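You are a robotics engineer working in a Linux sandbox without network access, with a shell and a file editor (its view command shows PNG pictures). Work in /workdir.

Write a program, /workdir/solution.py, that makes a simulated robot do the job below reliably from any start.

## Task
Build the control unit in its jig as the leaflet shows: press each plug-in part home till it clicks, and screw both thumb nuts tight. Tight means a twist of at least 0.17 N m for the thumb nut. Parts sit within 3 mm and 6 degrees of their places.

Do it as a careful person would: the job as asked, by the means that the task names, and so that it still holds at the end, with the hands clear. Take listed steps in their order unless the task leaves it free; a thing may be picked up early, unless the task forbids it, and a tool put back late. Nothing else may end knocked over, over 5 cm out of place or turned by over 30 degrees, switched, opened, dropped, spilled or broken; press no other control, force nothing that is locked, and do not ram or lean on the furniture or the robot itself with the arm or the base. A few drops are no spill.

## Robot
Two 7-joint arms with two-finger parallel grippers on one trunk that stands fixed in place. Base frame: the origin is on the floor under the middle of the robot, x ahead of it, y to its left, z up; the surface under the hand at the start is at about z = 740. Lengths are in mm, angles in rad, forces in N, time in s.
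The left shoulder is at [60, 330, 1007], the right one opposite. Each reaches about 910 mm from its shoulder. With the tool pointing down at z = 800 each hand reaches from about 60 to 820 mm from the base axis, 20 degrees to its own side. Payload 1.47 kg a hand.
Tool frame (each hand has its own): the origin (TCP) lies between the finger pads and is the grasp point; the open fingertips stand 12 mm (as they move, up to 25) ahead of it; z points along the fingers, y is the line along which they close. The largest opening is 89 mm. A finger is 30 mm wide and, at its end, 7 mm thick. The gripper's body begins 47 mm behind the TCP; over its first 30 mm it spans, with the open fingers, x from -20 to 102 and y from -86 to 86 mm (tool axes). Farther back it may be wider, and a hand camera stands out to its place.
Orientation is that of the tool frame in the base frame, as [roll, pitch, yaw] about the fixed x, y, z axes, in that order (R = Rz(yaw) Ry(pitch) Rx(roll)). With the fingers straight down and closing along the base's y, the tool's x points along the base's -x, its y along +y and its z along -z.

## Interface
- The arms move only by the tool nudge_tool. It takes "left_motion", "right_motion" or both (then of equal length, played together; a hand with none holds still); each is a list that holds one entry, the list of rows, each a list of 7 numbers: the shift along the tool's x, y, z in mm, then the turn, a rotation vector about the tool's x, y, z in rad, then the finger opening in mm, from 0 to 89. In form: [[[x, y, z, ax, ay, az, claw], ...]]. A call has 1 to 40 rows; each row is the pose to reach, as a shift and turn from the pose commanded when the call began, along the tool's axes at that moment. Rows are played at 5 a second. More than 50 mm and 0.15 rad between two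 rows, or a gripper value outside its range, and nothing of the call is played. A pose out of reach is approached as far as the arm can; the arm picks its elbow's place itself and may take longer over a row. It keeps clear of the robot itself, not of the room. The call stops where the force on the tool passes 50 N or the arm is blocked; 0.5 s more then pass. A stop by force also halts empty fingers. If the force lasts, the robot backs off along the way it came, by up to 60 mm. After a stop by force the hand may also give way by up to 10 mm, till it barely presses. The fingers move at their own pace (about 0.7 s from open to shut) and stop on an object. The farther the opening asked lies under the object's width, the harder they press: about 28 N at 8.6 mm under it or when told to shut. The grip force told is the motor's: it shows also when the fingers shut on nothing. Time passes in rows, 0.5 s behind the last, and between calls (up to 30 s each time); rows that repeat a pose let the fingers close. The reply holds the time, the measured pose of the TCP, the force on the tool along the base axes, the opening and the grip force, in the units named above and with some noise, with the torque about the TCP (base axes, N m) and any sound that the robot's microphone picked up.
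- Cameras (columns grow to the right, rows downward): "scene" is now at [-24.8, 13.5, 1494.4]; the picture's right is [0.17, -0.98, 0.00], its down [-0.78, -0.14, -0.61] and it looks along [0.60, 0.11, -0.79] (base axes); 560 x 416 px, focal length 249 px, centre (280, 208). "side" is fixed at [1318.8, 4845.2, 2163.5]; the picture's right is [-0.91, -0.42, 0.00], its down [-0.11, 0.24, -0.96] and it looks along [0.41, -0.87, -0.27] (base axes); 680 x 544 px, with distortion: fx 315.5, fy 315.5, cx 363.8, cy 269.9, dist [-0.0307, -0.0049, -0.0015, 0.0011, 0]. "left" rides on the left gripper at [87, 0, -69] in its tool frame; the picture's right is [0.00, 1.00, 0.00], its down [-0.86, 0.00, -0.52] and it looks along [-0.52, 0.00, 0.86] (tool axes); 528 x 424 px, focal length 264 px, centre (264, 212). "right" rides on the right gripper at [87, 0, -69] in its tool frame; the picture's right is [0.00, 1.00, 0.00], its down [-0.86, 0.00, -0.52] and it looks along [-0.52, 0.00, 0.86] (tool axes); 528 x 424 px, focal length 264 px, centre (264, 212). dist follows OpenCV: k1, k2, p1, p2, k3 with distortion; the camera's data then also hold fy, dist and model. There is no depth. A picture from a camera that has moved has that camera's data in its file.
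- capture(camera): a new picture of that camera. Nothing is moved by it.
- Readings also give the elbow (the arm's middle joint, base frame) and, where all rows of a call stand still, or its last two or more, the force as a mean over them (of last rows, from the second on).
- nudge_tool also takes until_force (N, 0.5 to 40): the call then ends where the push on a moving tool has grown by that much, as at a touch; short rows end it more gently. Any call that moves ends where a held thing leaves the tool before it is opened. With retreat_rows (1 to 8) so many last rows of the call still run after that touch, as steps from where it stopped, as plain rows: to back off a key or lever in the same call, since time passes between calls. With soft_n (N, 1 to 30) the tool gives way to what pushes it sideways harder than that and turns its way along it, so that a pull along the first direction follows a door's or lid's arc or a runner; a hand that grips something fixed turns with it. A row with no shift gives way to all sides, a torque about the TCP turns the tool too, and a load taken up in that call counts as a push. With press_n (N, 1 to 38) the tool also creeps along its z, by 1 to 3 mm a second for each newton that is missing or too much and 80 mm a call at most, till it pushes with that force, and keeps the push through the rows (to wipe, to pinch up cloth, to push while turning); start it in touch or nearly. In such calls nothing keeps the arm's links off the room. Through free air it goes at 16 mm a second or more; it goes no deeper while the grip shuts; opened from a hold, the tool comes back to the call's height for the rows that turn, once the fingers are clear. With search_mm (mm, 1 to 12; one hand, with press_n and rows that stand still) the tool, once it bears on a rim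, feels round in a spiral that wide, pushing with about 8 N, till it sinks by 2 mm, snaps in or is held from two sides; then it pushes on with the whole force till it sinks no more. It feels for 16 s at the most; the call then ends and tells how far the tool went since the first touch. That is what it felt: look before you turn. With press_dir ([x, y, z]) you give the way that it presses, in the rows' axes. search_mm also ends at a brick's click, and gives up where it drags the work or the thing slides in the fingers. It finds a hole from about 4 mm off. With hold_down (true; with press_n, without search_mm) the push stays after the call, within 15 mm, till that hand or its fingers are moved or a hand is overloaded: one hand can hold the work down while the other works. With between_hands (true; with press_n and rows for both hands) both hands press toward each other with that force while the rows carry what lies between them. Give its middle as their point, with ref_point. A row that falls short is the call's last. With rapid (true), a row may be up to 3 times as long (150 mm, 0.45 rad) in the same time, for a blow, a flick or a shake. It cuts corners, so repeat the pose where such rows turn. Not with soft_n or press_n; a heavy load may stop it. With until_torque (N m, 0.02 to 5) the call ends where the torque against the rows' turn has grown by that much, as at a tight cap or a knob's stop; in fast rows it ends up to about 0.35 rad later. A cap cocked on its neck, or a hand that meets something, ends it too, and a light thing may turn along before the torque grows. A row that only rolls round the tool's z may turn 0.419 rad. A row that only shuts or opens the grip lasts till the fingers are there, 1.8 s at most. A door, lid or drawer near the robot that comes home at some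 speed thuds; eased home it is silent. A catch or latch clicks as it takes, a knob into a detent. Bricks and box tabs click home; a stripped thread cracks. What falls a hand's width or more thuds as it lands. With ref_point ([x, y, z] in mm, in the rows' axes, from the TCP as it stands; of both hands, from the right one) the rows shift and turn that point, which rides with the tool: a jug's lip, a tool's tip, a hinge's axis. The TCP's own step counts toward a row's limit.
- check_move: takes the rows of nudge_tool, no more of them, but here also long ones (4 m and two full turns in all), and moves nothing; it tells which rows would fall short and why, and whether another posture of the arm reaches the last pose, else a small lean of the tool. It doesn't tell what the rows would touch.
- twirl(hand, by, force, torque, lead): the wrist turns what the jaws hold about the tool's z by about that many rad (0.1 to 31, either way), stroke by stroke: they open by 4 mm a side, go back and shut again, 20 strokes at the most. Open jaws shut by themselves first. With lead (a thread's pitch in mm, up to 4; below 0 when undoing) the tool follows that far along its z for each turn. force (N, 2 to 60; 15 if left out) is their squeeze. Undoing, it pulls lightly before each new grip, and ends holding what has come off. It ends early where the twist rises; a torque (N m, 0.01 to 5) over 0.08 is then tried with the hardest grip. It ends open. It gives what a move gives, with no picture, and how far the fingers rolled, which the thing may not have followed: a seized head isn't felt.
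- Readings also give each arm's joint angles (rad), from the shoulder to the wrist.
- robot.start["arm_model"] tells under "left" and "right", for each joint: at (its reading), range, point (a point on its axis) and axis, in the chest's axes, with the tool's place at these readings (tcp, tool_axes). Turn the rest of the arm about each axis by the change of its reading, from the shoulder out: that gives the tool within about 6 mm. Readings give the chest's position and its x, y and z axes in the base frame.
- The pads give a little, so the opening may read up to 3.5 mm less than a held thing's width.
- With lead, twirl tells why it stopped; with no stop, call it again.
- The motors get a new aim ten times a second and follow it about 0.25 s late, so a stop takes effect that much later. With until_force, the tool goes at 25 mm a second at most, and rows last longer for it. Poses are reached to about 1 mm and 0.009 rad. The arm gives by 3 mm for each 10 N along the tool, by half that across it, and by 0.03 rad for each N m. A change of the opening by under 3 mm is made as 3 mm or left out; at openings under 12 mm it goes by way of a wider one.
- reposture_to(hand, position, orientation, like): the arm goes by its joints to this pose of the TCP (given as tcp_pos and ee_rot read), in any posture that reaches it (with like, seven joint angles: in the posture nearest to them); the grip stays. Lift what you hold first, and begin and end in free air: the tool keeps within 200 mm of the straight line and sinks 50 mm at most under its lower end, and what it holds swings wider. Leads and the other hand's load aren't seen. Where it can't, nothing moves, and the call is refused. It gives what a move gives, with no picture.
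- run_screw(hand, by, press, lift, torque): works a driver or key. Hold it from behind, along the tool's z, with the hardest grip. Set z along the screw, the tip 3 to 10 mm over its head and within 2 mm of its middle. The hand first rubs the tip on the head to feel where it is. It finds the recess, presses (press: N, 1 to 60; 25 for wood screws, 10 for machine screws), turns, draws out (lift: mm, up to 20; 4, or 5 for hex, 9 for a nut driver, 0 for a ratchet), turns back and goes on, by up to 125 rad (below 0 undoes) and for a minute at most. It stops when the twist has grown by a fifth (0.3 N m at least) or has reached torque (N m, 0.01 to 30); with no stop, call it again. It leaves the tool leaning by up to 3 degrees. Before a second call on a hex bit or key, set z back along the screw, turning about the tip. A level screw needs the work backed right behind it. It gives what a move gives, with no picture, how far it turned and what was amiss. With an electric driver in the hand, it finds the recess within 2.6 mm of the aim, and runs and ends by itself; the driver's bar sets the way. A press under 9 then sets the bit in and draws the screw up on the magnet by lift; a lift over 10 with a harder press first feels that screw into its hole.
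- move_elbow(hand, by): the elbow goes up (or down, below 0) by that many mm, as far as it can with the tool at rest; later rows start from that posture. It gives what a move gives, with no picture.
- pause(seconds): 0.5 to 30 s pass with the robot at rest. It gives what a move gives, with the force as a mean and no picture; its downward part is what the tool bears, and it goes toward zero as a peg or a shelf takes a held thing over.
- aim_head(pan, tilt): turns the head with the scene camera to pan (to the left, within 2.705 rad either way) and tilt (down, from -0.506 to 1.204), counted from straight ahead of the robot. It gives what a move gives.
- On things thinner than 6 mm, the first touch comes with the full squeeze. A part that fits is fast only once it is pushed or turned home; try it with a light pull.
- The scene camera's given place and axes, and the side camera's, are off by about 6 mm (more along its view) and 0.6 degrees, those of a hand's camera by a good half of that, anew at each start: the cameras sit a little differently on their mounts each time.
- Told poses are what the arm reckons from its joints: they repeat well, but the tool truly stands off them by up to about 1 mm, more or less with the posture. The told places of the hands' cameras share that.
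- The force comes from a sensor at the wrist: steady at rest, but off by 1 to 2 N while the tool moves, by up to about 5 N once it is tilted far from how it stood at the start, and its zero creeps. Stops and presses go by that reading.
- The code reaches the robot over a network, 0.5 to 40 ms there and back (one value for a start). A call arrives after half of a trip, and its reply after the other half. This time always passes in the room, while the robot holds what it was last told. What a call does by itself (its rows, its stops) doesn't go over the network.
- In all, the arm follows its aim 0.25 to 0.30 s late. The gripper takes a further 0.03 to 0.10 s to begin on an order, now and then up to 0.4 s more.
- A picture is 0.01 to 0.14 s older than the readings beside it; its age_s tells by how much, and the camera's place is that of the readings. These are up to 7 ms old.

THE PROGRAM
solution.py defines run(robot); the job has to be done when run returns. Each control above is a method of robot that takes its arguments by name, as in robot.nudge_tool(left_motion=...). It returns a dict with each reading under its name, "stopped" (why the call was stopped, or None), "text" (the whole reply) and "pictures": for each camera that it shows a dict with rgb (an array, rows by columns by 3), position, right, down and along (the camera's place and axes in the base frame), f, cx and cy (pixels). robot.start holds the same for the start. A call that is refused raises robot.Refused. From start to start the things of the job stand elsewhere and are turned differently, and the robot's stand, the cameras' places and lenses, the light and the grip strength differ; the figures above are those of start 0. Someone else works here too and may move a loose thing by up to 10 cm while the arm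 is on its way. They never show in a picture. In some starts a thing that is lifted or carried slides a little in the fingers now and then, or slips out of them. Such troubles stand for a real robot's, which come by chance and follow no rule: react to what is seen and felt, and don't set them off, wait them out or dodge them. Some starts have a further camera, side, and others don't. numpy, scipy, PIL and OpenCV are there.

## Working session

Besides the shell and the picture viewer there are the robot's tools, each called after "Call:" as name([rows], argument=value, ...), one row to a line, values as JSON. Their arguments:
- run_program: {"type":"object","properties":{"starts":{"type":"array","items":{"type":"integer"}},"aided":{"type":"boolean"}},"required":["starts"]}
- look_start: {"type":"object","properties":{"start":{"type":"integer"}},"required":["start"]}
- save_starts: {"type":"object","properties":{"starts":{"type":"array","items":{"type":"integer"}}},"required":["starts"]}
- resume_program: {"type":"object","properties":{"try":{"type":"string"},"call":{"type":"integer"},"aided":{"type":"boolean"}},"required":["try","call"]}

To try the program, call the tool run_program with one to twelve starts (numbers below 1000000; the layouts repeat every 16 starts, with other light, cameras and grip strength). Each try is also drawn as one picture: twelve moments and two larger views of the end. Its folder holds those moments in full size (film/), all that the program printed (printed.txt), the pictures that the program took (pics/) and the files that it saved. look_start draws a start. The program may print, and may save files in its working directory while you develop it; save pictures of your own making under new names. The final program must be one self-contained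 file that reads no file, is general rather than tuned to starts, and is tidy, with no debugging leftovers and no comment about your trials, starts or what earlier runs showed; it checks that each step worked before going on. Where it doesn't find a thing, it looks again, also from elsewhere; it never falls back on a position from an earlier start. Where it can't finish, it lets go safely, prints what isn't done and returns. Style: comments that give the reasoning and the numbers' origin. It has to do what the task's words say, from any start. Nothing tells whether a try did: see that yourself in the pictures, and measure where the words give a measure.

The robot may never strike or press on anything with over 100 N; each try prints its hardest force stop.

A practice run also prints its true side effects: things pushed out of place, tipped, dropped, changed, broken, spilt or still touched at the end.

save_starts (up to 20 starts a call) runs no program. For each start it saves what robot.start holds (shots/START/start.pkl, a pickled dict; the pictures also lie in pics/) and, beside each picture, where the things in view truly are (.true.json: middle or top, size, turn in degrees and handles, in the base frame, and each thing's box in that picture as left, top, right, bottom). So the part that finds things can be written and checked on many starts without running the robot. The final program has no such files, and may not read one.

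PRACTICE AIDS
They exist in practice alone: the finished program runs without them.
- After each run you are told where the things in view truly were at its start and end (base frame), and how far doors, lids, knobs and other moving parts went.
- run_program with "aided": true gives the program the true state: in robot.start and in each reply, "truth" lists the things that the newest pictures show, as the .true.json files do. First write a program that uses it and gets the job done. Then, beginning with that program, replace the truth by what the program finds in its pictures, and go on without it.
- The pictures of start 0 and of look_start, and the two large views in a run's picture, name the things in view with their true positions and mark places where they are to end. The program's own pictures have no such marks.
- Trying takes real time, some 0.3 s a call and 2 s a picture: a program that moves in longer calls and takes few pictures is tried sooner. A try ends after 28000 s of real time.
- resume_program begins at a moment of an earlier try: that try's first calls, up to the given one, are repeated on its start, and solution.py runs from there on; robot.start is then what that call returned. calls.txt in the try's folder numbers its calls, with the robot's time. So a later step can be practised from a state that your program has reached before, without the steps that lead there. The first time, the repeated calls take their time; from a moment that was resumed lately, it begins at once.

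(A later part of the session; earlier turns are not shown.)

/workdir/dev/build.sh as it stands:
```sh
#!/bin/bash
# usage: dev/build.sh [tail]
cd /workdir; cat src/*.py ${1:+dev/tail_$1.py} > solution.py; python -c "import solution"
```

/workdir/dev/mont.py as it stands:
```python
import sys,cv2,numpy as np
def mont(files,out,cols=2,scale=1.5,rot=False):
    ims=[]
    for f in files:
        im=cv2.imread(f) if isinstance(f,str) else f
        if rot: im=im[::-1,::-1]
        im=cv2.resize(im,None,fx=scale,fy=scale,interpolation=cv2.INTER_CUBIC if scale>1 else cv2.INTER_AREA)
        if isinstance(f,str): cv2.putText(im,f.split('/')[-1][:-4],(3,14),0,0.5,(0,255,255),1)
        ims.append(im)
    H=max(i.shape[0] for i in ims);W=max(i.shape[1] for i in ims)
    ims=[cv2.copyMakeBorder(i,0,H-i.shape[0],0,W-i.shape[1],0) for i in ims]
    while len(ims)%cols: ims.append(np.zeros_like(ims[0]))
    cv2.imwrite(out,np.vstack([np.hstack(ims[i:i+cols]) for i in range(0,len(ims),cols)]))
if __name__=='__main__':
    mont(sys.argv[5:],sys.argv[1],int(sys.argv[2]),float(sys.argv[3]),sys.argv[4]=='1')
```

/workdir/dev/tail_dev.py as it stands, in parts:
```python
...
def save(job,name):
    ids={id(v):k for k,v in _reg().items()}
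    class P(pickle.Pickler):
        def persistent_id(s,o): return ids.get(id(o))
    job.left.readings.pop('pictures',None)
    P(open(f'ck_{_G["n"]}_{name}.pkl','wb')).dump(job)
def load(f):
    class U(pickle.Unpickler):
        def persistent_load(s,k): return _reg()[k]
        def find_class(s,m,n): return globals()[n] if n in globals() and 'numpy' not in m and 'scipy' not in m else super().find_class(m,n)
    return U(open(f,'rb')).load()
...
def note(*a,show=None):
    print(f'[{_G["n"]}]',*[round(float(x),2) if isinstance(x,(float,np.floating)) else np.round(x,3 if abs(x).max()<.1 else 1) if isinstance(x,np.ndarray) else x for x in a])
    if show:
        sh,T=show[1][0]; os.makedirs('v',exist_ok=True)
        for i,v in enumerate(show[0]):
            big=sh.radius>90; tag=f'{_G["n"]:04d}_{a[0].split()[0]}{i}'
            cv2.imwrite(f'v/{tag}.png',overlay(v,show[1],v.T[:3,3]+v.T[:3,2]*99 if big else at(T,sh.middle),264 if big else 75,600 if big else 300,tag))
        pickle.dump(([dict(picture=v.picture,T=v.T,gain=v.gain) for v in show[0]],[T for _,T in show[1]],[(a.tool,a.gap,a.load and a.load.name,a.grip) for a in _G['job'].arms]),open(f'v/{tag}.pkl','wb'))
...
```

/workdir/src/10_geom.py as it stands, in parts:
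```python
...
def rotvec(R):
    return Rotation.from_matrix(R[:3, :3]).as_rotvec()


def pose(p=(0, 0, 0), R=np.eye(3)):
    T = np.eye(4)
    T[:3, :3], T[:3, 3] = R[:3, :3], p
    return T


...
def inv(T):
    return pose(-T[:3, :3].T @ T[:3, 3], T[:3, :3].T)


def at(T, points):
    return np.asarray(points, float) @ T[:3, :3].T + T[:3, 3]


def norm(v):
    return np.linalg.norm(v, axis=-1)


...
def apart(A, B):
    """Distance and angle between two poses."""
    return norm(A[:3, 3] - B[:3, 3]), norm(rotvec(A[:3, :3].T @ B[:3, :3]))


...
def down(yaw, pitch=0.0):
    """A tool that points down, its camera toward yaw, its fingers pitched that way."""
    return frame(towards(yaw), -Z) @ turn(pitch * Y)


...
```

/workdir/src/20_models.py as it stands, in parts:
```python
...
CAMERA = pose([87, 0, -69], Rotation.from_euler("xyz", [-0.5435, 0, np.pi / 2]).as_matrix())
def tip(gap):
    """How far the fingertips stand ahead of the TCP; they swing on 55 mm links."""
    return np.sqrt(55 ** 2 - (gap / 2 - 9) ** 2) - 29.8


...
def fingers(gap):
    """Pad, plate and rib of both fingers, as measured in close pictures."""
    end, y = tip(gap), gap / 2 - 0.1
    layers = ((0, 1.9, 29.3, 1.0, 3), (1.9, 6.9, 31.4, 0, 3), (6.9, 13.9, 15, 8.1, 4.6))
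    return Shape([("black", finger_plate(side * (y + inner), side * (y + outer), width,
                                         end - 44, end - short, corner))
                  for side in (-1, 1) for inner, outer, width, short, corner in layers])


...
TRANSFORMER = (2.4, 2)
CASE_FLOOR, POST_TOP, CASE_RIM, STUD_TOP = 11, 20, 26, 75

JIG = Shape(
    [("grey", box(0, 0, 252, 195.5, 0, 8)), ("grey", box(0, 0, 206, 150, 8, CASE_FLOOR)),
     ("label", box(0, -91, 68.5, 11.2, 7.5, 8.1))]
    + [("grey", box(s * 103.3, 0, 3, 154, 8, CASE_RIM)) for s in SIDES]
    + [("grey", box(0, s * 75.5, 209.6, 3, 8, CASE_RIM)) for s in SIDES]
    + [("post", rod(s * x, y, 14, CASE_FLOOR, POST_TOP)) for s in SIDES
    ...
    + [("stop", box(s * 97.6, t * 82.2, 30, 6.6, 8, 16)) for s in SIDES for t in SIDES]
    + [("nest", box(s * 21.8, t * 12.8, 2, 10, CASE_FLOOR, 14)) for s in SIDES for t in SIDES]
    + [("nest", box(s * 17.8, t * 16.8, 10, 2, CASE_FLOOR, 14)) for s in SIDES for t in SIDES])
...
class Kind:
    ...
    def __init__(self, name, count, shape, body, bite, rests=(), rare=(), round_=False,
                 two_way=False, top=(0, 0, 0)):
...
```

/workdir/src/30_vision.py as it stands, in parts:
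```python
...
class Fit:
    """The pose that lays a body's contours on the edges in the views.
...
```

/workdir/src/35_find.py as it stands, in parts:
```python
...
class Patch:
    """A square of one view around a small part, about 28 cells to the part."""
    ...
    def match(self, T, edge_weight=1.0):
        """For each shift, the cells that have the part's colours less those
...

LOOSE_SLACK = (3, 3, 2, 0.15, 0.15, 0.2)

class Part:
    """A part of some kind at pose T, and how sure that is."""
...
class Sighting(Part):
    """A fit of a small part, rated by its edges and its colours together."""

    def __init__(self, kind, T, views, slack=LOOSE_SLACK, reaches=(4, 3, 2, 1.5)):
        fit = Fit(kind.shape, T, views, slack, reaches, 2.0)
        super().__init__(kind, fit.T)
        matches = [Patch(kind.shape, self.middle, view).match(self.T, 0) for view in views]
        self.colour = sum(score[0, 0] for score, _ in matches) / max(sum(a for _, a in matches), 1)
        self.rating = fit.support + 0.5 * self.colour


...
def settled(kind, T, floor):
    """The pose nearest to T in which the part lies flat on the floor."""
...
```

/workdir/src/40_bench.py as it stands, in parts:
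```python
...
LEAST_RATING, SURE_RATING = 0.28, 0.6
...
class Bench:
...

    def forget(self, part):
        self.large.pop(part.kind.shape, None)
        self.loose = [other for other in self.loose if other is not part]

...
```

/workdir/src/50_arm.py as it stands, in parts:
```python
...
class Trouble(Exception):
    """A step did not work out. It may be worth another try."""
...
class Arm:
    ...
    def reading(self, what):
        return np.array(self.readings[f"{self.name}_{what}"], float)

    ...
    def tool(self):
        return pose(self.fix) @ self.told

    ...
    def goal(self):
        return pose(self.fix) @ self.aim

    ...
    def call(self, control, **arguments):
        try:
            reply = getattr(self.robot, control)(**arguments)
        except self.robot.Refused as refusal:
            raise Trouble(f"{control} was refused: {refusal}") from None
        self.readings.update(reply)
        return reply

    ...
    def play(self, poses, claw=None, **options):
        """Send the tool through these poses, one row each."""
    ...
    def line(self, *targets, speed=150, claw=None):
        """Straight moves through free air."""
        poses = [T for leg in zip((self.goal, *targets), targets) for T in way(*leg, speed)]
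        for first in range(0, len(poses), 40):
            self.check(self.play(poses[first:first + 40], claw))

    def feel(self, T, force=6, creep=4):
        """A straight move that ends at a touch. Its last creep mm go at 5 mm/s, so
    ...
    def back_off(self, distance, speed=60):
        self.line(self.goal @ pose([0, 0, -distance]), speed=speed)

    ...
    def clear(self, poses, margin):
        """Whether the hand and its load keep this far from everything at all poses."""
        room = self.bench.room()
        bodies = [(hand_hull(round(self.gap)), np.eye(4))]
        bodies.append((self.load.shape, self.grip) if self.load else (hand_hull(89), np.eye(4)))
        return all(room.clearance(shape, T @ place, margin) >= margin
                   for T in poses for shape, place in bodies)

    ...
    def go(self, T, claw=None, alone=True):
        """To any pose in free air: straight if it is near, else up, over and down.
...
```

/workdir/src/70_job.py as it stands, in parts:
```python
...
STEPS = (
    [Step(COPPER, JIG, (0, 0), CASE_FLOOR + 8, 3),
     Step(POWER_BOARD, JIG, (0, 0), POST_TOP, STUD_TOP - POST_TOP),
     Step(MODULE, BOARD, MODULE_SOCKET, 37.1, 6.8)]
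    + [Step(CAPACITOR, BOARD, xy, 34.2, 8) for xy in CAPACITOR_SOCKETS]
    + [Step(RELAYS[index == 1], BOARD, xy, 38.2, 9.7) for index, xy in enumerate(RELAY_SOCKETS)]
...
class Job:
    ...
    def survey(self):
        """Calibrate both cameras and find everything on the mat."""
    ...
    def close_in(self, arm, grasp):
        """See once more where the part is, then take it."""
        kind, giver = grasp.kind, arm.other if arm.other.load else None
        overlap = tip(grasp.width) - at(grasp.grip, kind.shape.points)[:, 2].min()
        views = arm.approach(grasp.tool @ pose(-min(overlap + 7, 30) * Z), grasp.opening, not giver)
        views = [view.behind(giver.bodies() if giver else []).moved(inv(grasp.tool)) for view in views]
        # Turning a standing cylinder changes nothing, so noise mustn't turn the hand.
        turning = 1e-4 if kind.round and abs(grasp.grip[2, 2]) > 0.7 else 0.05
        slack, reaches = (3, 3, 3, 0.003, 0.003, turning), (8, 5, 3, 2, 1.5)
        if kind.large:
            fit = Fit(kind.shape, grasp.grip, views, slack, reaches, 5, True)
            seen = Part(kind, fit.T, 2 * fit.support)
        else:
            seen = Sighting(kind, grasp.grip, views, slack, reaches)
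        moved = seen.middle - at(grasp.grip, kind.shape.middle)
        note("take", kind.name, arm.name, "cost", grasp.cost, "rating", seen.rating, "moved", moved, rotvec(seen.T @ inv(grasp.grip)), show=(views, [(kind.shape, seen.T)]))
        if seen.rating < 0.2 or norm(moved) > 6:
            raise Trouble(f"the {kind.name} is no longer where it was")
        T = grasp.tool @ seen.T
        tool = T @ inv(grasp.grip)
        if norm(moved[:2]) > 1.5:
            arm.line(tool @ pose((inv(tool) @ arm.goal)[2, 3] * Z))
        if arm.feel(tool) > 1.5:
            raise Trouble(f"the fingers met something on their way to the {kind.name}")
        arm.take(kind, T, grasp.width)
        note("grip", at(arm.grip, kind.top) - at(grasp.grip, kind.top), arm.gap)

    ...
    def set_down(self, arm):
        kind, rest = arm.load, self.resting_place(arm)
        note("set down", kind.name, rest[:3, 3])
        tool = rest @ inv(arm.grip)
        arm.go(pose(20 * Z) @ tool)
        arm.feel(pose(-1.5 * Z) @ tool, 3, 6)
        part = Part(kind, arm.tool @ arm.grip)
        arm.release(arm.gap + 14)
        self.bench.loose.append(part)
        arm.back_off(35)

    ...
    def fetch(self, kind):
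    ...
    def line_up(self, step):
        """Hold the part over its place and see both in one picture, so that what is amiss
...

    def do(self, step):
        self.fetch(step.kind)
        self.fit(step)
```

View /workdir/v/a.png

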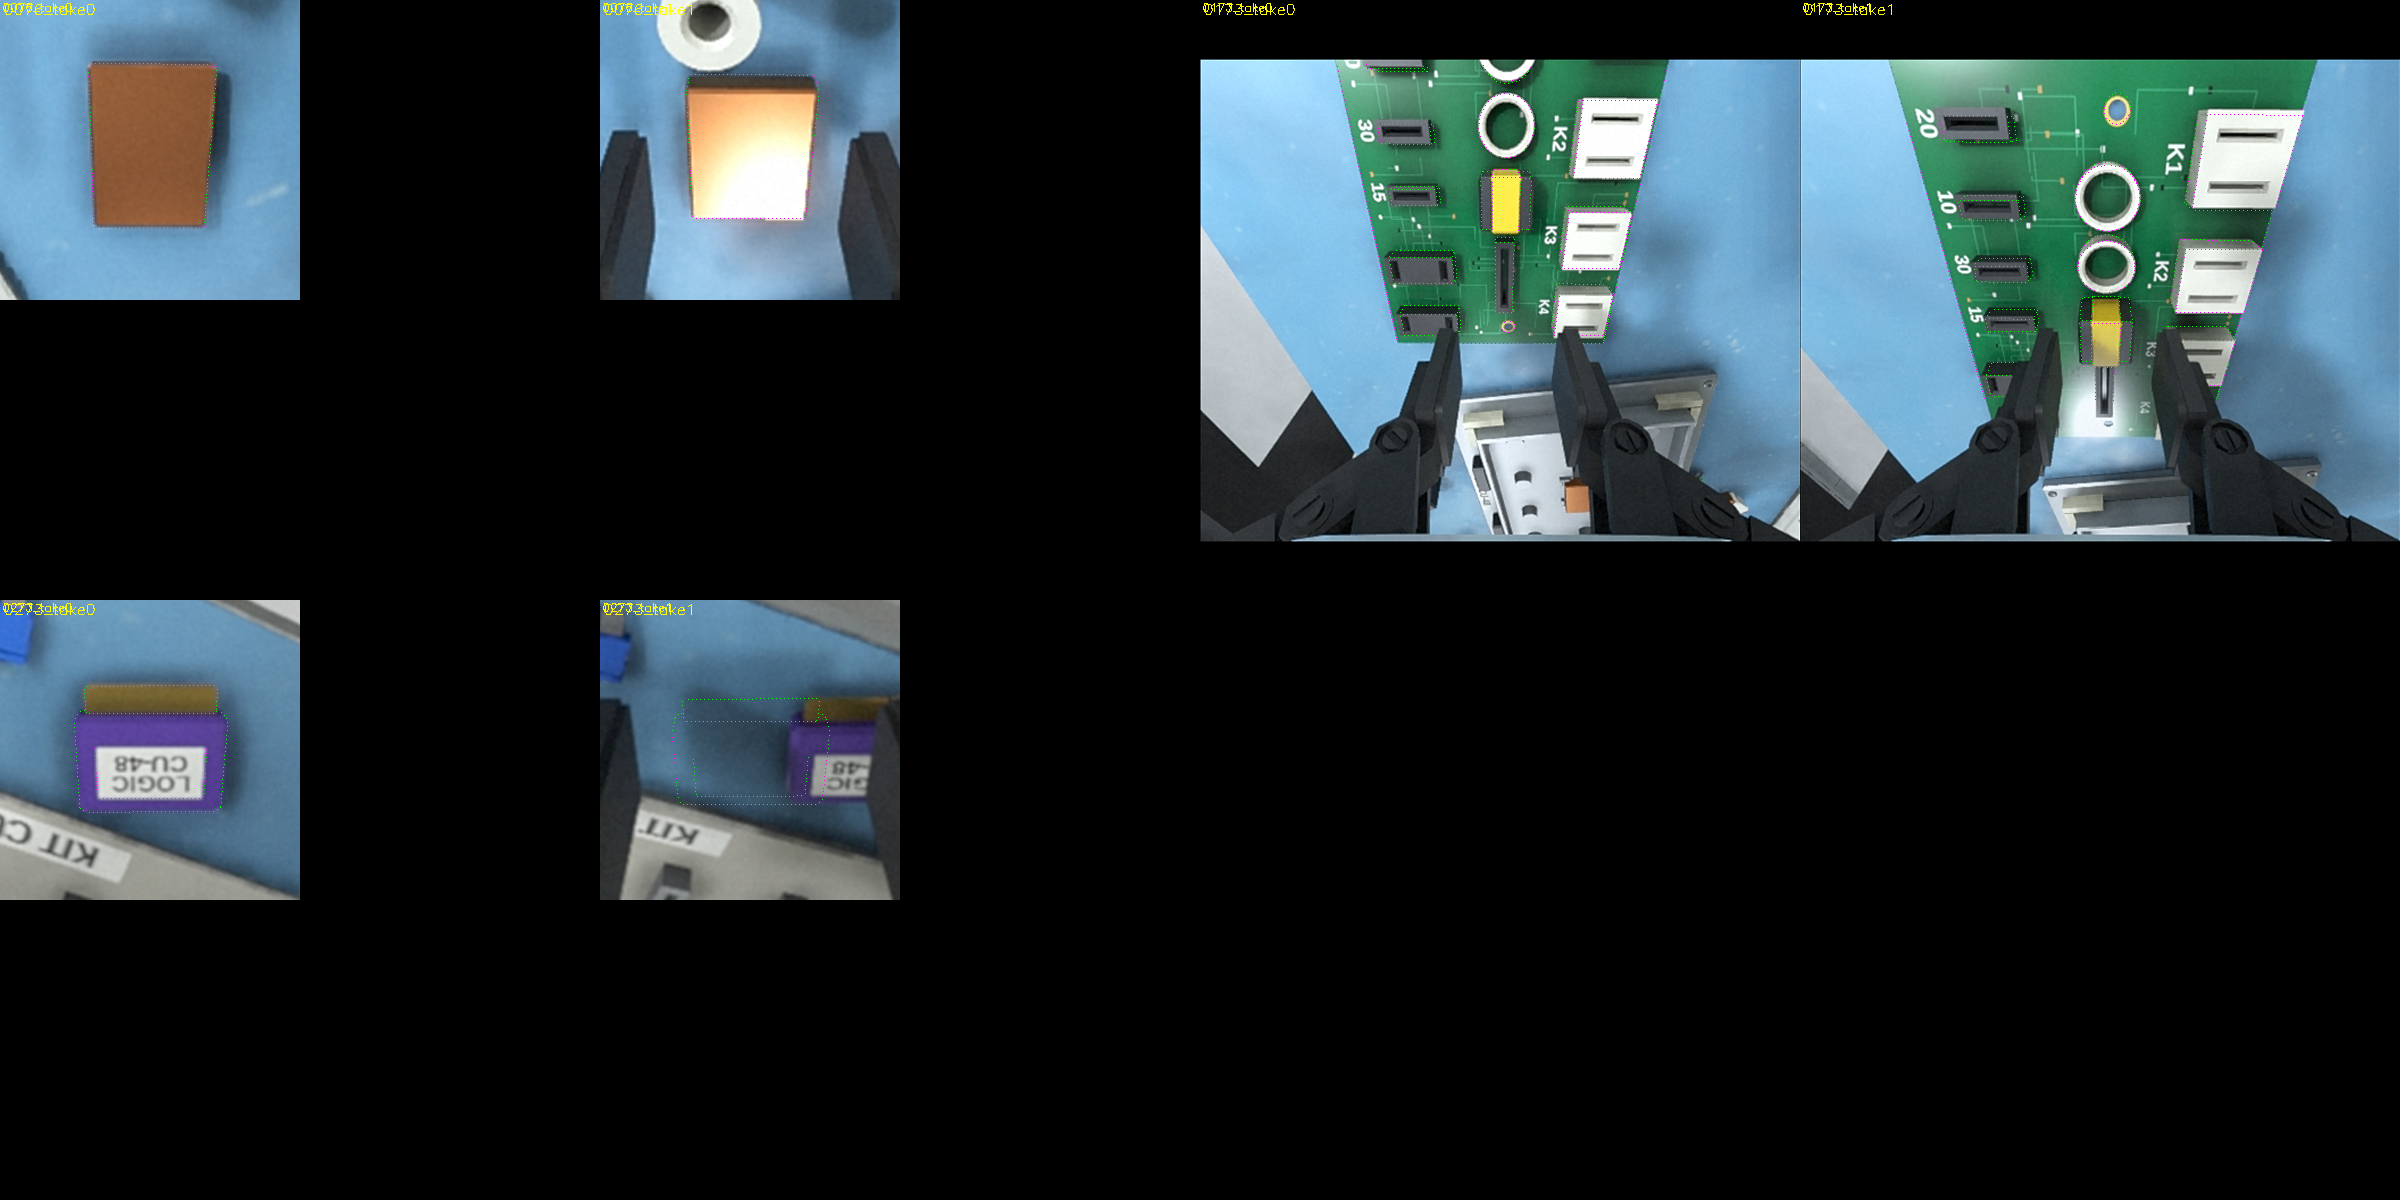

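```bash
cd /workdir
python - <<'E'
p='/workdir/src/20_models.py'; s=open(p).read()
s=s.replace('''as measured in close pictures."""
    end, y = tip(gap), gap / 2 - 0.1''','''as measured in close pictures. They
    touch things 1.6 mm sooner than they seem to."""
    end, y = tip(gap) - 1.6, gap / 2 - 0.1''').replace("= 11, 20, 26, 75","= 12, 20, 26, 75").replace("CASE_FLOOR, 14))","CASE_FLOOR, 15))")
open(p,'w').write(s)
p='/workdir/src/70_job.py'; s=open(p).read()
s=s.replace('''        slack, reaches = (3, 3, 3, 0.003, 0.003, turning), (8, 5, 3, 2, 1.5)
        if kind.large:
            fit = Fit(kind.shape, grasp.grip, views, slack, reaches, 5, True)
            seen = Part(kind, fit.T, 2 * fit.support)
        else:
            seen = Sighting(kind, grasp.grip, views, slack, reaches)
''','''        seen = Sighting(kind, grasp.grip, views, (3, 3, 3, 0.003, 0.003, turning), (8, 5, 3, 2, 1.5))
        seen = Sighting(kind, seen.T, views[1:], NO_SLACK, (1.5,))
''')
s=s.replace("if seen.rating < 0.2 or norm(moved) > 6:","if seen.rating < 0.25 or norm(moved) > 6:")
s=s[:s.index('    def do(self')]+'''    # -- Carrying on after trouble ---------------------------------------------

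    def recover(self, keep):
        """Draw the hands back, and set down what they hold unless it is to be kept."""
        for arm in self.arms:
            if arm.load and arm.gap < arm.load.body.min() - 3.6:
                T = arm.tool @ arm.grip
                self.bench.remember(Part(arm.load, settled(arm.load, T, self.bench.table), SURE_RATING))
                arm.load = None
            if apart(arm.tool, arm.other.tool)[0] < 110 or not arm.clear([arm.tool], 12):
                arm.feel(arm.goal @ pose(-60 * Z), 20, 0)
        for arm in self.arms:
            if arm.load and not (keep and arm is self.left and arm.grip[2, 2] < -0.6):
                self.set_down(arm)

    def do(self, step):
        for attempt in range(8):
            try:
                if attempt:
                    self.recover(keep=attempt % 3 > 0)
                if not self.left.load:
                    self.fetch(step.kind)
                return self.fit(step)
            except Trouble as trouble:
                print(f"{step.kind.name}: {trouble}")
        raise Trouble(f"the {step.kind.name} couldn't be fitted")
'''
s=s.replace("self.bench.loose.append(part)","self.bench.remember(part)")
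open(p,'w').write(s)
p='/workdir/src/40_bench.py'; s=open(p).read()
s=s.replace('''    def forget(self''','''    def remember(self, part):
        if part.kind.large:
            self.large[part.kind.shape] = part.T
        else:
            self.loose.append(part)

    def forget(self''')
open(p,'w').write(s)
p='/workdir/src/35_find.py'; s=open(p).read()
s=s.replace("LOOSE_SLACK = (3, 3, 2, 0.15, 0.15, 0.2)","LOOSE_SLACK, NO_SLACK = (3, 3, 2, 0.15, 0.15, 0.2), (1e-5,) * 6")
s=s.replace('''        fit = Fit(kind.shape, T, views, slack, reaches, 2.0)
        super().__init__(kind, fit.T)
        matches = [Patch(kind.shape, self.middle, view).match(self.T, 0) for view in views]
        self.colour = sum(score[0, 0] for score, _ in matches) / max(sum(a for _, a in matches), 1)
        self.rating = fit.support + 0.5 * self.colour
''','''        fit = Fit(kind.shape, T, views, slack, reaches, 5 if kind.large else 2, kind.large)
        super().__init__(kind, fit.T, 2 * fit.support)
        if not kind.large:
            matches = [Patch(kind.shape, self.middle, view).match(self.T, 0) for view in views]
            colour = sum(score[0, 0] for score, _ in matches) / max(sum(a for _, a in matches), 1)
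            self.rating = fit.support + 0.5 * colour
''').replace("A fit of a small part, rated by its edges and its colours together.","A fit of a part, rated by its edges and, if it is small, by its colours.")
open(p,'w').write(s)
E
cat > dev/s_probe.py <<'E'
def probe(job,step,n,span):
    arm=job.left; tool,_=job.line_up(step); out=[]
    for i,v in enumerate(np.repeat(np.linspace(-span,span,n),2)):
        d=v*(X if i%2 else Y); up=tool@pose(d-(step.travel+3)*Z)
        arm.line(arm.goal@pose(-((inv(tool)@arm.tool)[2,3]+step.travel+3)*Z),up@pose(-4*Z),up,speed=50)
        r=arm.play([tool@pose(d+(k-step.travel)*Z) for k in np.arange(-2,4.1,1)],until_force=3)
        e=(inv(tool)@arm.tool)[:3,3]; out.append([*e[:2],e[2]+step.travel,*(arm.reading('contact_force')@tool[:3,:3]),*d[:2]])
    out=np.array(out); pickle.dump(out,open(f'probe{job.done}.pkl','wb'))
    for k,o in ((0,out[1::2]),(1,out[::2])): print('probe',step.kind.name,'xy'[k],' '.join(f'{a[k]:.1f}:{a[2]:.1f}' for a in o))
    arm.back_off(20)
if not job.bench.large:
    job.survey(); note('lift',job.left.lift,job.right.lift,[rotvec(inv(CAMERA)@a.mount) for a in job.arms]); save(job,'survey')
    if cfg.get('press'):
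        a=job.left; T=pose(at(job.bench.large[JIG],[0,-30,12+24.2]),down(0)); a.go(pose(15*Z)@T,0)
        for o in ({},{'search_mm':2}):
            a.feel(pose(-3*Z)@T,4,7); note('touch',a.tool[:3,3]-T[:3,3]); r=a.play([a.goal]*5,press_n=25,**o); note('press',a.tool[:3,3]-T[:3,3],a.reading('contact_force')); print(r['text'],file=open('full.txt','a'))
            a.call('pause',seconds=1); note('pause',a.tool[:3,3]-T[:3,3],a.reading('contact_force'))
            for dz in (0,-3,-12):
                a.call('nudge_tool',left_motion=[[[0,0,dz,0,0,0,0]]*2]); note('row',dz,a.tool[:3,3]-T[:3,3],a.reading('contact_force'))
            a.aim=a.told; a.line(pose(15*Z)@T)
def fit(job,step,old=Job.fit,probe=probe,todo=cfg['probe']):
    save(job,f'held{job.done}')
    if job.done in todo: todo.remove(job.done); probe(job,step,8,2.8)
    old(job,step)
Job.fit=fit
while job.done<cfg['until']:
    job.do(STEPS[job.done]); job.done+=1; save(job,f'done{job.done}')
E
echo '{"script":"s_probe.py","until":7,"probe":[2,3,5],"press":1}' > dev/cfg.json; dev/build.sh dev
```

```text
(no output)
```

Call:
run_program(starts=[34,46], aided=true)

```text
start 34: the program ran to its end; ended at 733 s after 472 calls; force stops 0; side effects: cu relay1 is still touched; picture: runs/012_start34/film.png
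truly, at the start (base frame, mm): copper block middle [677.0, 54.0, 744.0], turned 7.0 degrees; power board middle [457.0, 603.0, 752.0], turned -120.0 degrees; unit cover middle [759.0, 534.0, 769.0], turned 111.0 degrees; white spacer middle [461.0, -155.0, 767.0], turned 106.0 degrees; white spacer middle [620.0, 175.0, 761.0], turned -100.0 degrees; black relay middle [663.0, 244.0, 754.0], turned 102.0 degrees; orange relay middle [482.0, -205.0, 760.0], turned -114.0 degrees; black relay middle [577.0, -112.0, 760.0], turned 118.0 degrees; black relay middle [793.0, -129.0, 754.0], turned -56.0 degrees; yellow fuse middle [391.0, 51.0, 742.0], turned 102.0 degrees; red fuse middle [326.0, -104.0, 742.0], turned 80.0 degrees; green fuse middle [710.0, -43.0, 742.0], turned -153.0 degrees; blue fuse middle [412.0, -109.0, 757.0], turned -90.0 degrees; bus link middle [368.0, 118.0, 746.0], turned -80.0 degrees; bus link middle [353.0, 170.0, 746.0], turned -106.0 degrees; logic module middle [595.0, 35.0, 749.0], turned -92.0 degrees
truly, at the end (base frame, mm): power board middle [509.0, 199.0, 772.0], turned -90.0 degrees; unit cover middle [759.0, 534.0, 769.0], turned 111.0 degrees; white spacer middle [461.0, -155.0, 767.0], turned 106.0 degrees; white spacer middle [620.0, 175.0, 761.0], turned -100.0 degrees; black relay middle [663.0, 244.0, 754.0], turned 102.0 degrees; orange relay middle [499.0, -70.0, 889.0], turned -90.0 degrees; black relay middle [558.0, 268.0, 780.0], turned -90.0 degrees; black relay middle [793.0, -129.0, 754.0], turned -56.0 degrees; yellow fuse middle [391.0, 51.0, 742.0], turned 102.0 degrees; red fuse middle [326.0, -104.0, 742.0], turned 80.0 degrees; green fuse middle [710.0, -43.0, 742.0], turned -153.0 degrees; blue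 fuse middle [412.0, -109.0, 757.0], turned -90.0 degrees; bus link middle [368.0, 118.0, 746.0], turned -80.0 degrees; bus link middle [353.0, 170.0, 746.0], turned -106.0 degrees; logic module middle [511.0, 152.0, 780.0], turned 90.0 degrees; blue capacitor middle [512.0, 227.0, 778.0], turned -161.0 degrees
job=job,cfg=cfg))
    ~~~~^^^^^^^^^^^^^^^^^^^^^^^^^^^^^^^^^^^^^^^^^^^^^^^^^^^^^^^^^^^^^^^^^^^^^^^^^^^^
  File "<string>", line 27, in <module>
  File "solution.py", line 1715, in do
    raise Trouble(f"the {step.kind.name} couldn't be fitted")
<run_path>.Trouble: the orange relay couldn't be fitted
done 6

start 46: the program ran to its end; ended at 866 s after 571 calls; force stops 0; side effects: cu relay1 is still touched; picture: runs/012_start46/film.png
truly, at the start (base frame, mm): copper block middle [514.0, -179.0, 744.0], turned -3.0 degrees; power board middle [460.0, 576.0, 752.0], turned -17.0 degrees; unit cover middle [735.0, 604.0, 769.0], turned -136.0 degrees; white spacer middle [684.0, 154.0, 761.0], turned 149.0 degrees; white spacer middle [670.0, 65.0, 761.0], turned 166.0 degrees; black relay middle [475.0, 20.0, 760.0], turned 69.0 degrees; orange relay middle [384.0, 88.0, 760.0], turned 165.0 degrees; black relay middle [655.0, 334.0, 754.0], turned 104.0 degrees; black relay middle [703.0, -107.0, 754.0], turned 104.0 degrees; yellow fuse middle [628.0, -91.0, 745.0], turned 0.0 degrees; red fuse middle [655.0, 262.0, 742.0], turned -80.0 degrees; green fuse middle [642.0, 216.0, 742.0], turned 162.0 degrees; blue fuse middle [363.0, 146.0, 742.0], turned -57.0 degrees; bus link middle [575.0, 0.0, 752.0], turned -179.0 degrees; bus link middle [594.0, -206.0, 746.0], turned -44.0 degrees; logic module middle [432.0, -39.0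, 750.0], turned -160.0 degrees
truly, at the end (base frame, mm): power board middle [510.0, 299.0, 772.0], turned -90.0 degrees; unit cover middle [735.0, 604.0, 769.0], turned -136.0 degrees; white spacer middle [684.0, 154.0, 761.0], turned 149.0 degrees; white spacer middle [670.0, 65.0, 761.0], turned 166.0 degrees; black relay middle [475.0, 20.0, 760.0], turned 57.0 degrees; orange relay middle [498.0, 31.0, 888.0], turned -91.0 degrees; black relay middle [559.0, 368.0, 780.0], turned -90.0 degrees; black relay middle [703.0, -107.0, 754.0], turned 104.0 degrees; yellow fuse middle [628.0, -91.0, 745.0], turned 0.0 degrees; red fuse middle [655.0, 262.0, 742.0], turned -80.0 degrees; green fuse middle [642.0, 216.0, 742.0], turned 162.0 degrees; blue fuse middle [363.0, 146.0, 742.0], turned -57.0 degrees; bus link middle [575.0, 0.0, 752.0], turned -178.0 degrees; bus link middle [594.0, -206.0, 746.0], turned -44.0 degrees; logic module middle [512.0, 253.0, 780.0], turned 89.0 degrees; blue capacitor middle [512.0, 355.0, 778.0], turned -46.0 degrees
job=job,cfg=cfg))
    ~~~~^^^^^^^^^^^^^^^^^^^^^^^^^^^^^^^^^^^^^^^^^^^^^^^^^^^^^^^^^^^^^^^^^^^^^^^^^^^^
  File "<string>", line 27, in <module>
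  File "solution.py", line 1715, in do
    raise Trouble(f"the {step.kind.name} couldn't be fitted")
<run_path>.Trouble: the orange relay couldn't be fitted
done 6
```

```bash
cd /workdir/runs/012_start34; grep -v '^ \|Traceback' log.txt | cut -c1-170 | grep -v ' grip '; grep press_n replies.txt | sed 's/nudge_tool left 5//; s/M=\[[^]]*\]//' | cut -c1-330
```

```text
[61] lift -0.64 0.96 [array([0.011, 0.006, 0.003]), array([ 0.004,  0.001, -0.   ])]
[66] touch [ 0.2 -0.   0.6]
[67] press [ 0.9 -0.3  0.3] [-6.9  1.9 23.2]
[68] pause [ 0.9 -0.3  0.3] [-7.   1.9 23.3]
[69] row 0 [ 0.9 -0.3  0.3] [-7.   1.9 23.2]
[70] row -3 [ 0.9 -0.2  0.3] [-3.8  0.9 16.1]
[71] row -12 [-0.2 -0.5  5.6] [0.6 0.  0.1]
[73] touch [-0.   0.7  0.6]
[74] press [-0.   2.4  0.6] [-3.7  0.1  9.1]
[75] pause [0.1 2.4 0.6] [-3.7  0.1  9.3]
[76] row 0 [0.1 2.4 0.6] [-3.8  0.1  9.3]
[77] row -3 [0.5 3.5 0.7] [ 0.2 -0.2  0.9]
[78] row -12 [ 0.4  3.1 12.5] [ 0.6 -0.3  0. ]
[91] take copper block left cost 1.85 rating 0.73 moved [-1.5 -0.7  0.6] [-0.     0.     0.006]
[101] held copper block 0.34 [-0.1  0.   0. ] [-0.     0.017  0.   ]
[101] base 0.27 [-0.   0.5  0.4] [-0.003 -0.003 -0.   ]
[103] lowered [-0.5  0.4 -0.4]
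[106] after 0.31 [ 1.1  0.4 -0. ]
[116] take power board left cost 1.21 rating 0.62 moved [ 0.  -0.2  0. ] [-0.002  0.004 -0.001]
[125] held power board 0.29 [ 0.2  0.  -0.6] [-0.    -0.007 -0.002]
[125] base 0.0 [0. 0. 0.] [0. 0. 0.]
[128] lowered [0.3 0.1 0.4]
[131] after 0.3 [0.1 0.3 0. ]
[145] take logic module right cost 9.21 rating 0.64 moved [ 1.  -1.  -1.5] [-0.    -0.001 -0.011]
[157] take logic module left cost 0 rating 0.52 moved [-0.7 -1.4  0.4] [ 0.    -0.    -0.012]
[170] held logic module 0.17 [ 0.02  -0.001  0.017] [-0. -0. -0.]
[170] base 0.31 [ 0.2 -0.   0.5] [-0.     0.001  0.002]
probe logic module x -2.5:2.0 -2.0:2.6 -0.5:2.5 -0.3:2.6 -0.2:2.5 3.6:0.7 0.7:2.6 5.1:0.5
probe logic module y -3.1:1.1 -1.8:1.6 -1.0:2.4 -0.4:2.6 0.2:2.4 1.0:2.6 1.2:2.1 1.5:-2.2
[207] held logic module 0.21 [ 0.018 -0.     0.015] [ 0. -0. -0.]
[207] base 0.3 [ 0.2 -1.5  0.5] [-0.     0.     0.014]
[209] lowered [ 0.2 -0.1  6.6]
[210] pressed [0.6 1.8 1.6]
[213] after 0.25 [1.2 1.5 0. ]
[227] take capacitor right cost 4.19 rating 0.9 moved [ 0.1 -0.3 -1.4] [-0.    -0.    -0.002]
[239] take capacitor left cost 0 rating 0.38 moved [-1.4 -0.2  0.8] [ 0. -0.  0.]
[251] held capacitor 0.43 [ 0.  -0.  -0.3] [-0.    -0.007 -0.   ]
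[251] base 0.28 [-0.8 -0.2  0.8] [-0.001 -0.     0.009]
probe capacitor x -2.0:2.0 -2.1:2.1 -0.8:2.1 -0.4:1.0 0.8:2.2 1.4:1.8 2.0:1.4 2.9:0.6
probe capacitor y -2.6:1.0 -1.9:1.1 -0.4:1.7 0.0:2.1 0.2:2.2 0.5:2.1 1.1:2.2 1.5:2.2
[288] held capacitor 0.37 [ 0.1  0.  -0.4] [ 0.    -0.015  0.   ]
[288] base 0.29 [-1.8 -1.4  0.5] [-0.001  0.     0.012]
[291] lowered [0.1 0.2 4.7]
[292] pressed [0.9 2.6 2.2]
[295] after 0.24 [0.5 3.8 0. ]
[305] take capacitor left cost 0.94 rating 0.83 moved [ 0.1 -0.6 -0.4] [-0.     0.     0.006]
[308] set down capacitor [ 449.5 -110.6  754.8]
[328] take capacitor right cost 6.46 rating 0.56 moved [-1.2 -0.4 -1.3] [-0.    -0.    -0.007]
[340] take capacitor left cost 0 rating 0.32 moved [-1.4  0.1  0.7] [ 0.  0. -0.]
[353] held capacitor 0.22 [-0.  -0.   0.1] [0.    0.002 0.   ]
[353] base 0.31 [-0.7  1.4  0.4] [-0.001  0.     0.006]
[356] lowered [ 0.5 -0.  -0.8]
[357] pressed [-1.1 -1.6 -1.9]
[360] after 0.22 [-0.2 -1.1 -0. ]
[373] take black relay right cost 4.23 rating 0.96 moved [-0.3  0.7 -0.9] [ 0.    -0.    -0.002]
[385] take black relay left cost 0 rating 0.83 moved [-1.8 -1.1  0.5] [ 0.    -0.    -0.003]
[398] held black relay 0.28 [0.5 0.  2. ] [ 0.    -0.006 -0.   ]
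[398] base 0.28 [-1.  -0.7  1.1] [-0.001 -0.001  0.005]
probe black relay x -2.7:0.9 -2.3:0.1 -1.2:1.0 -0.1:1.5 0.2:-1.7 1.1:-2.7 1.9:-2.9 2.8:-3.5
probe black relay y -2.2:1.8 -2.0:1.9 -1.9:1.6 -1.0:1.2 -0.3:-2.2 0.7:-1.8 2.2:-4.0 2.7:-4.3
[435] held black relay 0.13 [ 0.7 -0.   2.3] [-0.    -0.008  0.   ]
[435] base 0.29 [-0.8 -0.6  0.7] [-0.001 -0.     0.002]
[437] lowered [ 0.5 -0.4  9.6]
[438] pressed [0.8 0.5 0.4]
[441] after 0.23 [ 0.3  0.9 -0. ]
[455] take orange relay right cost 4.33 rating 0.55 moved [ 0.3 -0.8 -1.2] [-0.  0. -0.]
[467] take orange relay left cost 0 rating 0.8 moved [-1.4 -0.4  0.5] [-0.     0.    -0.004]
orange relay: the orange relay can't be fitted as it is held
orange relay: the orange relay can't be fitted as it is held
orange relay: the orange relay can't be fitted as it is held
orange relay: there is no room to set the orange relay down
orange relay: the orange relay can't be fitted as it is held
orange relay: the orange relay can't be fitted as it is held
orange relay: there is no room to set the orange relay down
orange relay: the orange relay can't be fitted as it is held
<run_path>.Trouble: the orange relay couldn't be fitted
real 793.04887342453
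67 t=102.8  {'press_n': 25} p=[480.5, 200.1, 775.8] F=[-6.9, 1.9, 23.2]  gap=0.0 {}
74 t=127.6  {'press_n': 25, 'search_mm': 2} p=[479.6, 202.8, 776.1] F=[-3.7, 0.1, 9.1]  gap=0.0 {'the left tool went since the first touch': [-0.1, 1.8, 0.0]}
210 t=323.6  {'press_n': 36, 'search_mm': 3} p=[512.0, 154.4, 811.1] F=[0.1, 0.0, 1.9]  gap=9.2 {'stopped': 'stopped in row 5 (left hand): it sank and bears again, or is held from two sides; the commanded pose is now the measured one', 'the left tool went since the first touch': [0.5, 2.0, -4.8], 'heard': 'snap', 'stopped in row
292 t=455.8  {'press_n': 36, 'search_mm': 3} p=[511.3, 256.8, 806.7] F=[0.8, -3.8, 9.9]  gap=18.0 {'the left tool went since the first touch': [0.8, 2.4, -2.5]}
357 t=565.0  {'press_n': 36, 'search_mm': 3} p=[509.8, 227.1, 803.6] F=[6.6, -0.2, 7.3]  gap=17.6 {'the left tool went since the first touch': [-1.7, -1.6, -1.1]}
438 t=685.5  {'press_n': 36, 'search_mm': 3} p=[557.1, 267.5, 816.9] F=[0.3, -0.5, 3.3]  gap=28.0 {'stopped': 'stopped in row 5 (left hand): it sank and bears again, or is held from two sides; the commanded pose is now the measured one', 'the left tool went since the first touch': [0.3, 0.8, -8.6], 'heard': 'snap', 'stopped in r
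```

```bash
cd /workdir
cd runs/012_start34; python ../../dev/mont.py /workdir/v/a.png 5 1 0 v/0157_take[01].png v/0170_base1.png v/0207_base1.png v/0213_after0.png v/0239_take1.png v/0251_base1.png v/0288_base1.png v/0295_after0.png v/0360_after0.png v/0385_take[01].png v/0398_base1.png v/0435_base1.png v/0441_after0.png; cd ../012_start46;  grep 'lift\|probe\|held\|base\|lowered\|pressed' log.txt | grep -v "can't" | cut -c1-130; grep -c snap replies.txt; grep "^210 " ../012_start34/replies.txt | cut -c330-; sed -i "s/        if isinstance(f,str): cv2.putText/        if isinstance(f,str) and 'v\/' not in f: cv2.putText/" /workdir/dev/mont.py
```

```text
[61] lift -0.55 1.1 [array([ 0.006, -0.002, -0.004]), array([ 0.002, -0.001,  0.001])]
[98] held copper block 0.38 [-0.1  0.   0. ] [-0.     0.013  0.   ]
[98] base 0.3 [-0.7  0.5  0.4] [-0.002 -0.002  0.001]
[100] lowered [-0.7  0.1  1.1]
[123] held power board 0.29 [-0.1 -0.1  0.1] [-0.003  0.001  0.001]
[123] base 0.28 [ 0.1 -0.   0.6] [-0. -0. -0.]
[126] lowered [ 0.8  0.1 46.6]
[222] held logic module 0.21 [ 0.1 -0.   0.3] [-0.    -0.001 -0.   ]
[222] base 0.36 [-0.1  0.1 -0.1] [-0.001  0.001  0.002]
probe logic module x -3.0:2.5 -1.8:2.1 -1.1:0.7 -0.6:1.9 0.5:2.1 0.7:2.3 2.4:1.1 3.0:1.0
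probe logic module y -3.4:1.2 -1.5:2.3 -1.5:2.3 -0.5:2.0 -0.2:2.2 0.7:2.1 1.2:2.3 2.9:0.8
[259] held logic module 0.24 [ 0.1 -0.   0.2] [-0.    -0.001 -0.   ]
[259] base 0.36 [-0.6 -0.7 -0.2] [0.    0.001 0.008]
[262] lowered [ 0.3 -0.3  3.8]
[263] pressed [ 1.5  0.5 -1.9]
[324] held capacitor 0.18 [-0.079 -0.     0.045] [ 0.     0.008 -0.   ]
[324] base 0.35 [-1.2 -0.6 -0.2] [-0.001  0.     0.017]
probe capacitor x -3.1:0.8 -1.6:1.6 -1.2:4.2 -0.7:3.7 -0.1:3.5 0.7:1.9 2.3:0.7 2.9:0.7
probe capacitor y -2.5:0.8 -2.1:0.7 -0.7:3.2 -0.4:3.9 0.3:4.0 0.8:3.7 2.4:1.1 2.8:0.8
[361] held capacitor 0.18 [-0.1  0.  -0.2] [-0.     0.003 -0.   ]
[361] base 0.36 [-0.8 -0.7 -0.2] [-0.001 -0.     0.005]
[364] lowered [-0.3  0.4 -0.1]
[365] pressed [ 1.4 -0.1 -1.2]
[433] held capacitor 0.26 [-0.2  0.  -0.4] [-0.     0.008 -0.   ]
[433] base 0.3 [ 0.9 -0.4 -0.1] [-0.001  0.     0.005]
[436] lowered [ 0.2 -0.2 -0.1]
[437] pressed [-2.4 -0.1 -8.9]
[495] held black relay 0.46 [-0.1 -0.  -0.6] [ 0.  0. -0.]
[495] base 0.32 [-1.1  0.5  0.4] [-0.001 -0.001  0.009]
probe black relay x -2.8:1.9 -1.4:2.4 -1.7:2.2 -0.4:2.1 -0.1:2.1 1.1:1.9 2.3:0.8 2.4:0.2
probe black relay y -3.1:0.6 -1.9:0.6 -1.1:2.2 -0.0:1.7 -0.2:2.2 0.7:2.0 1.2:1.9 1.9:2.0
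[532] held black relay 0.4 [ 0.2 -0.   0.3] [ 0.    -0.006 -0.   ]
[532] base 0.33 [-1.5 -1.9  0.3] [-0.001 -0.001  0.01 ]
[535] lowered [0.2 0.3 6.9]
[536] pressed [ 1.4  0.8 -1.4]
2
8], 'heard': 'snap', 'stopped in row 5 (left hand)': 'it sank and bears again, or is held from two sides; the commanded pose is now the measured one'}
```

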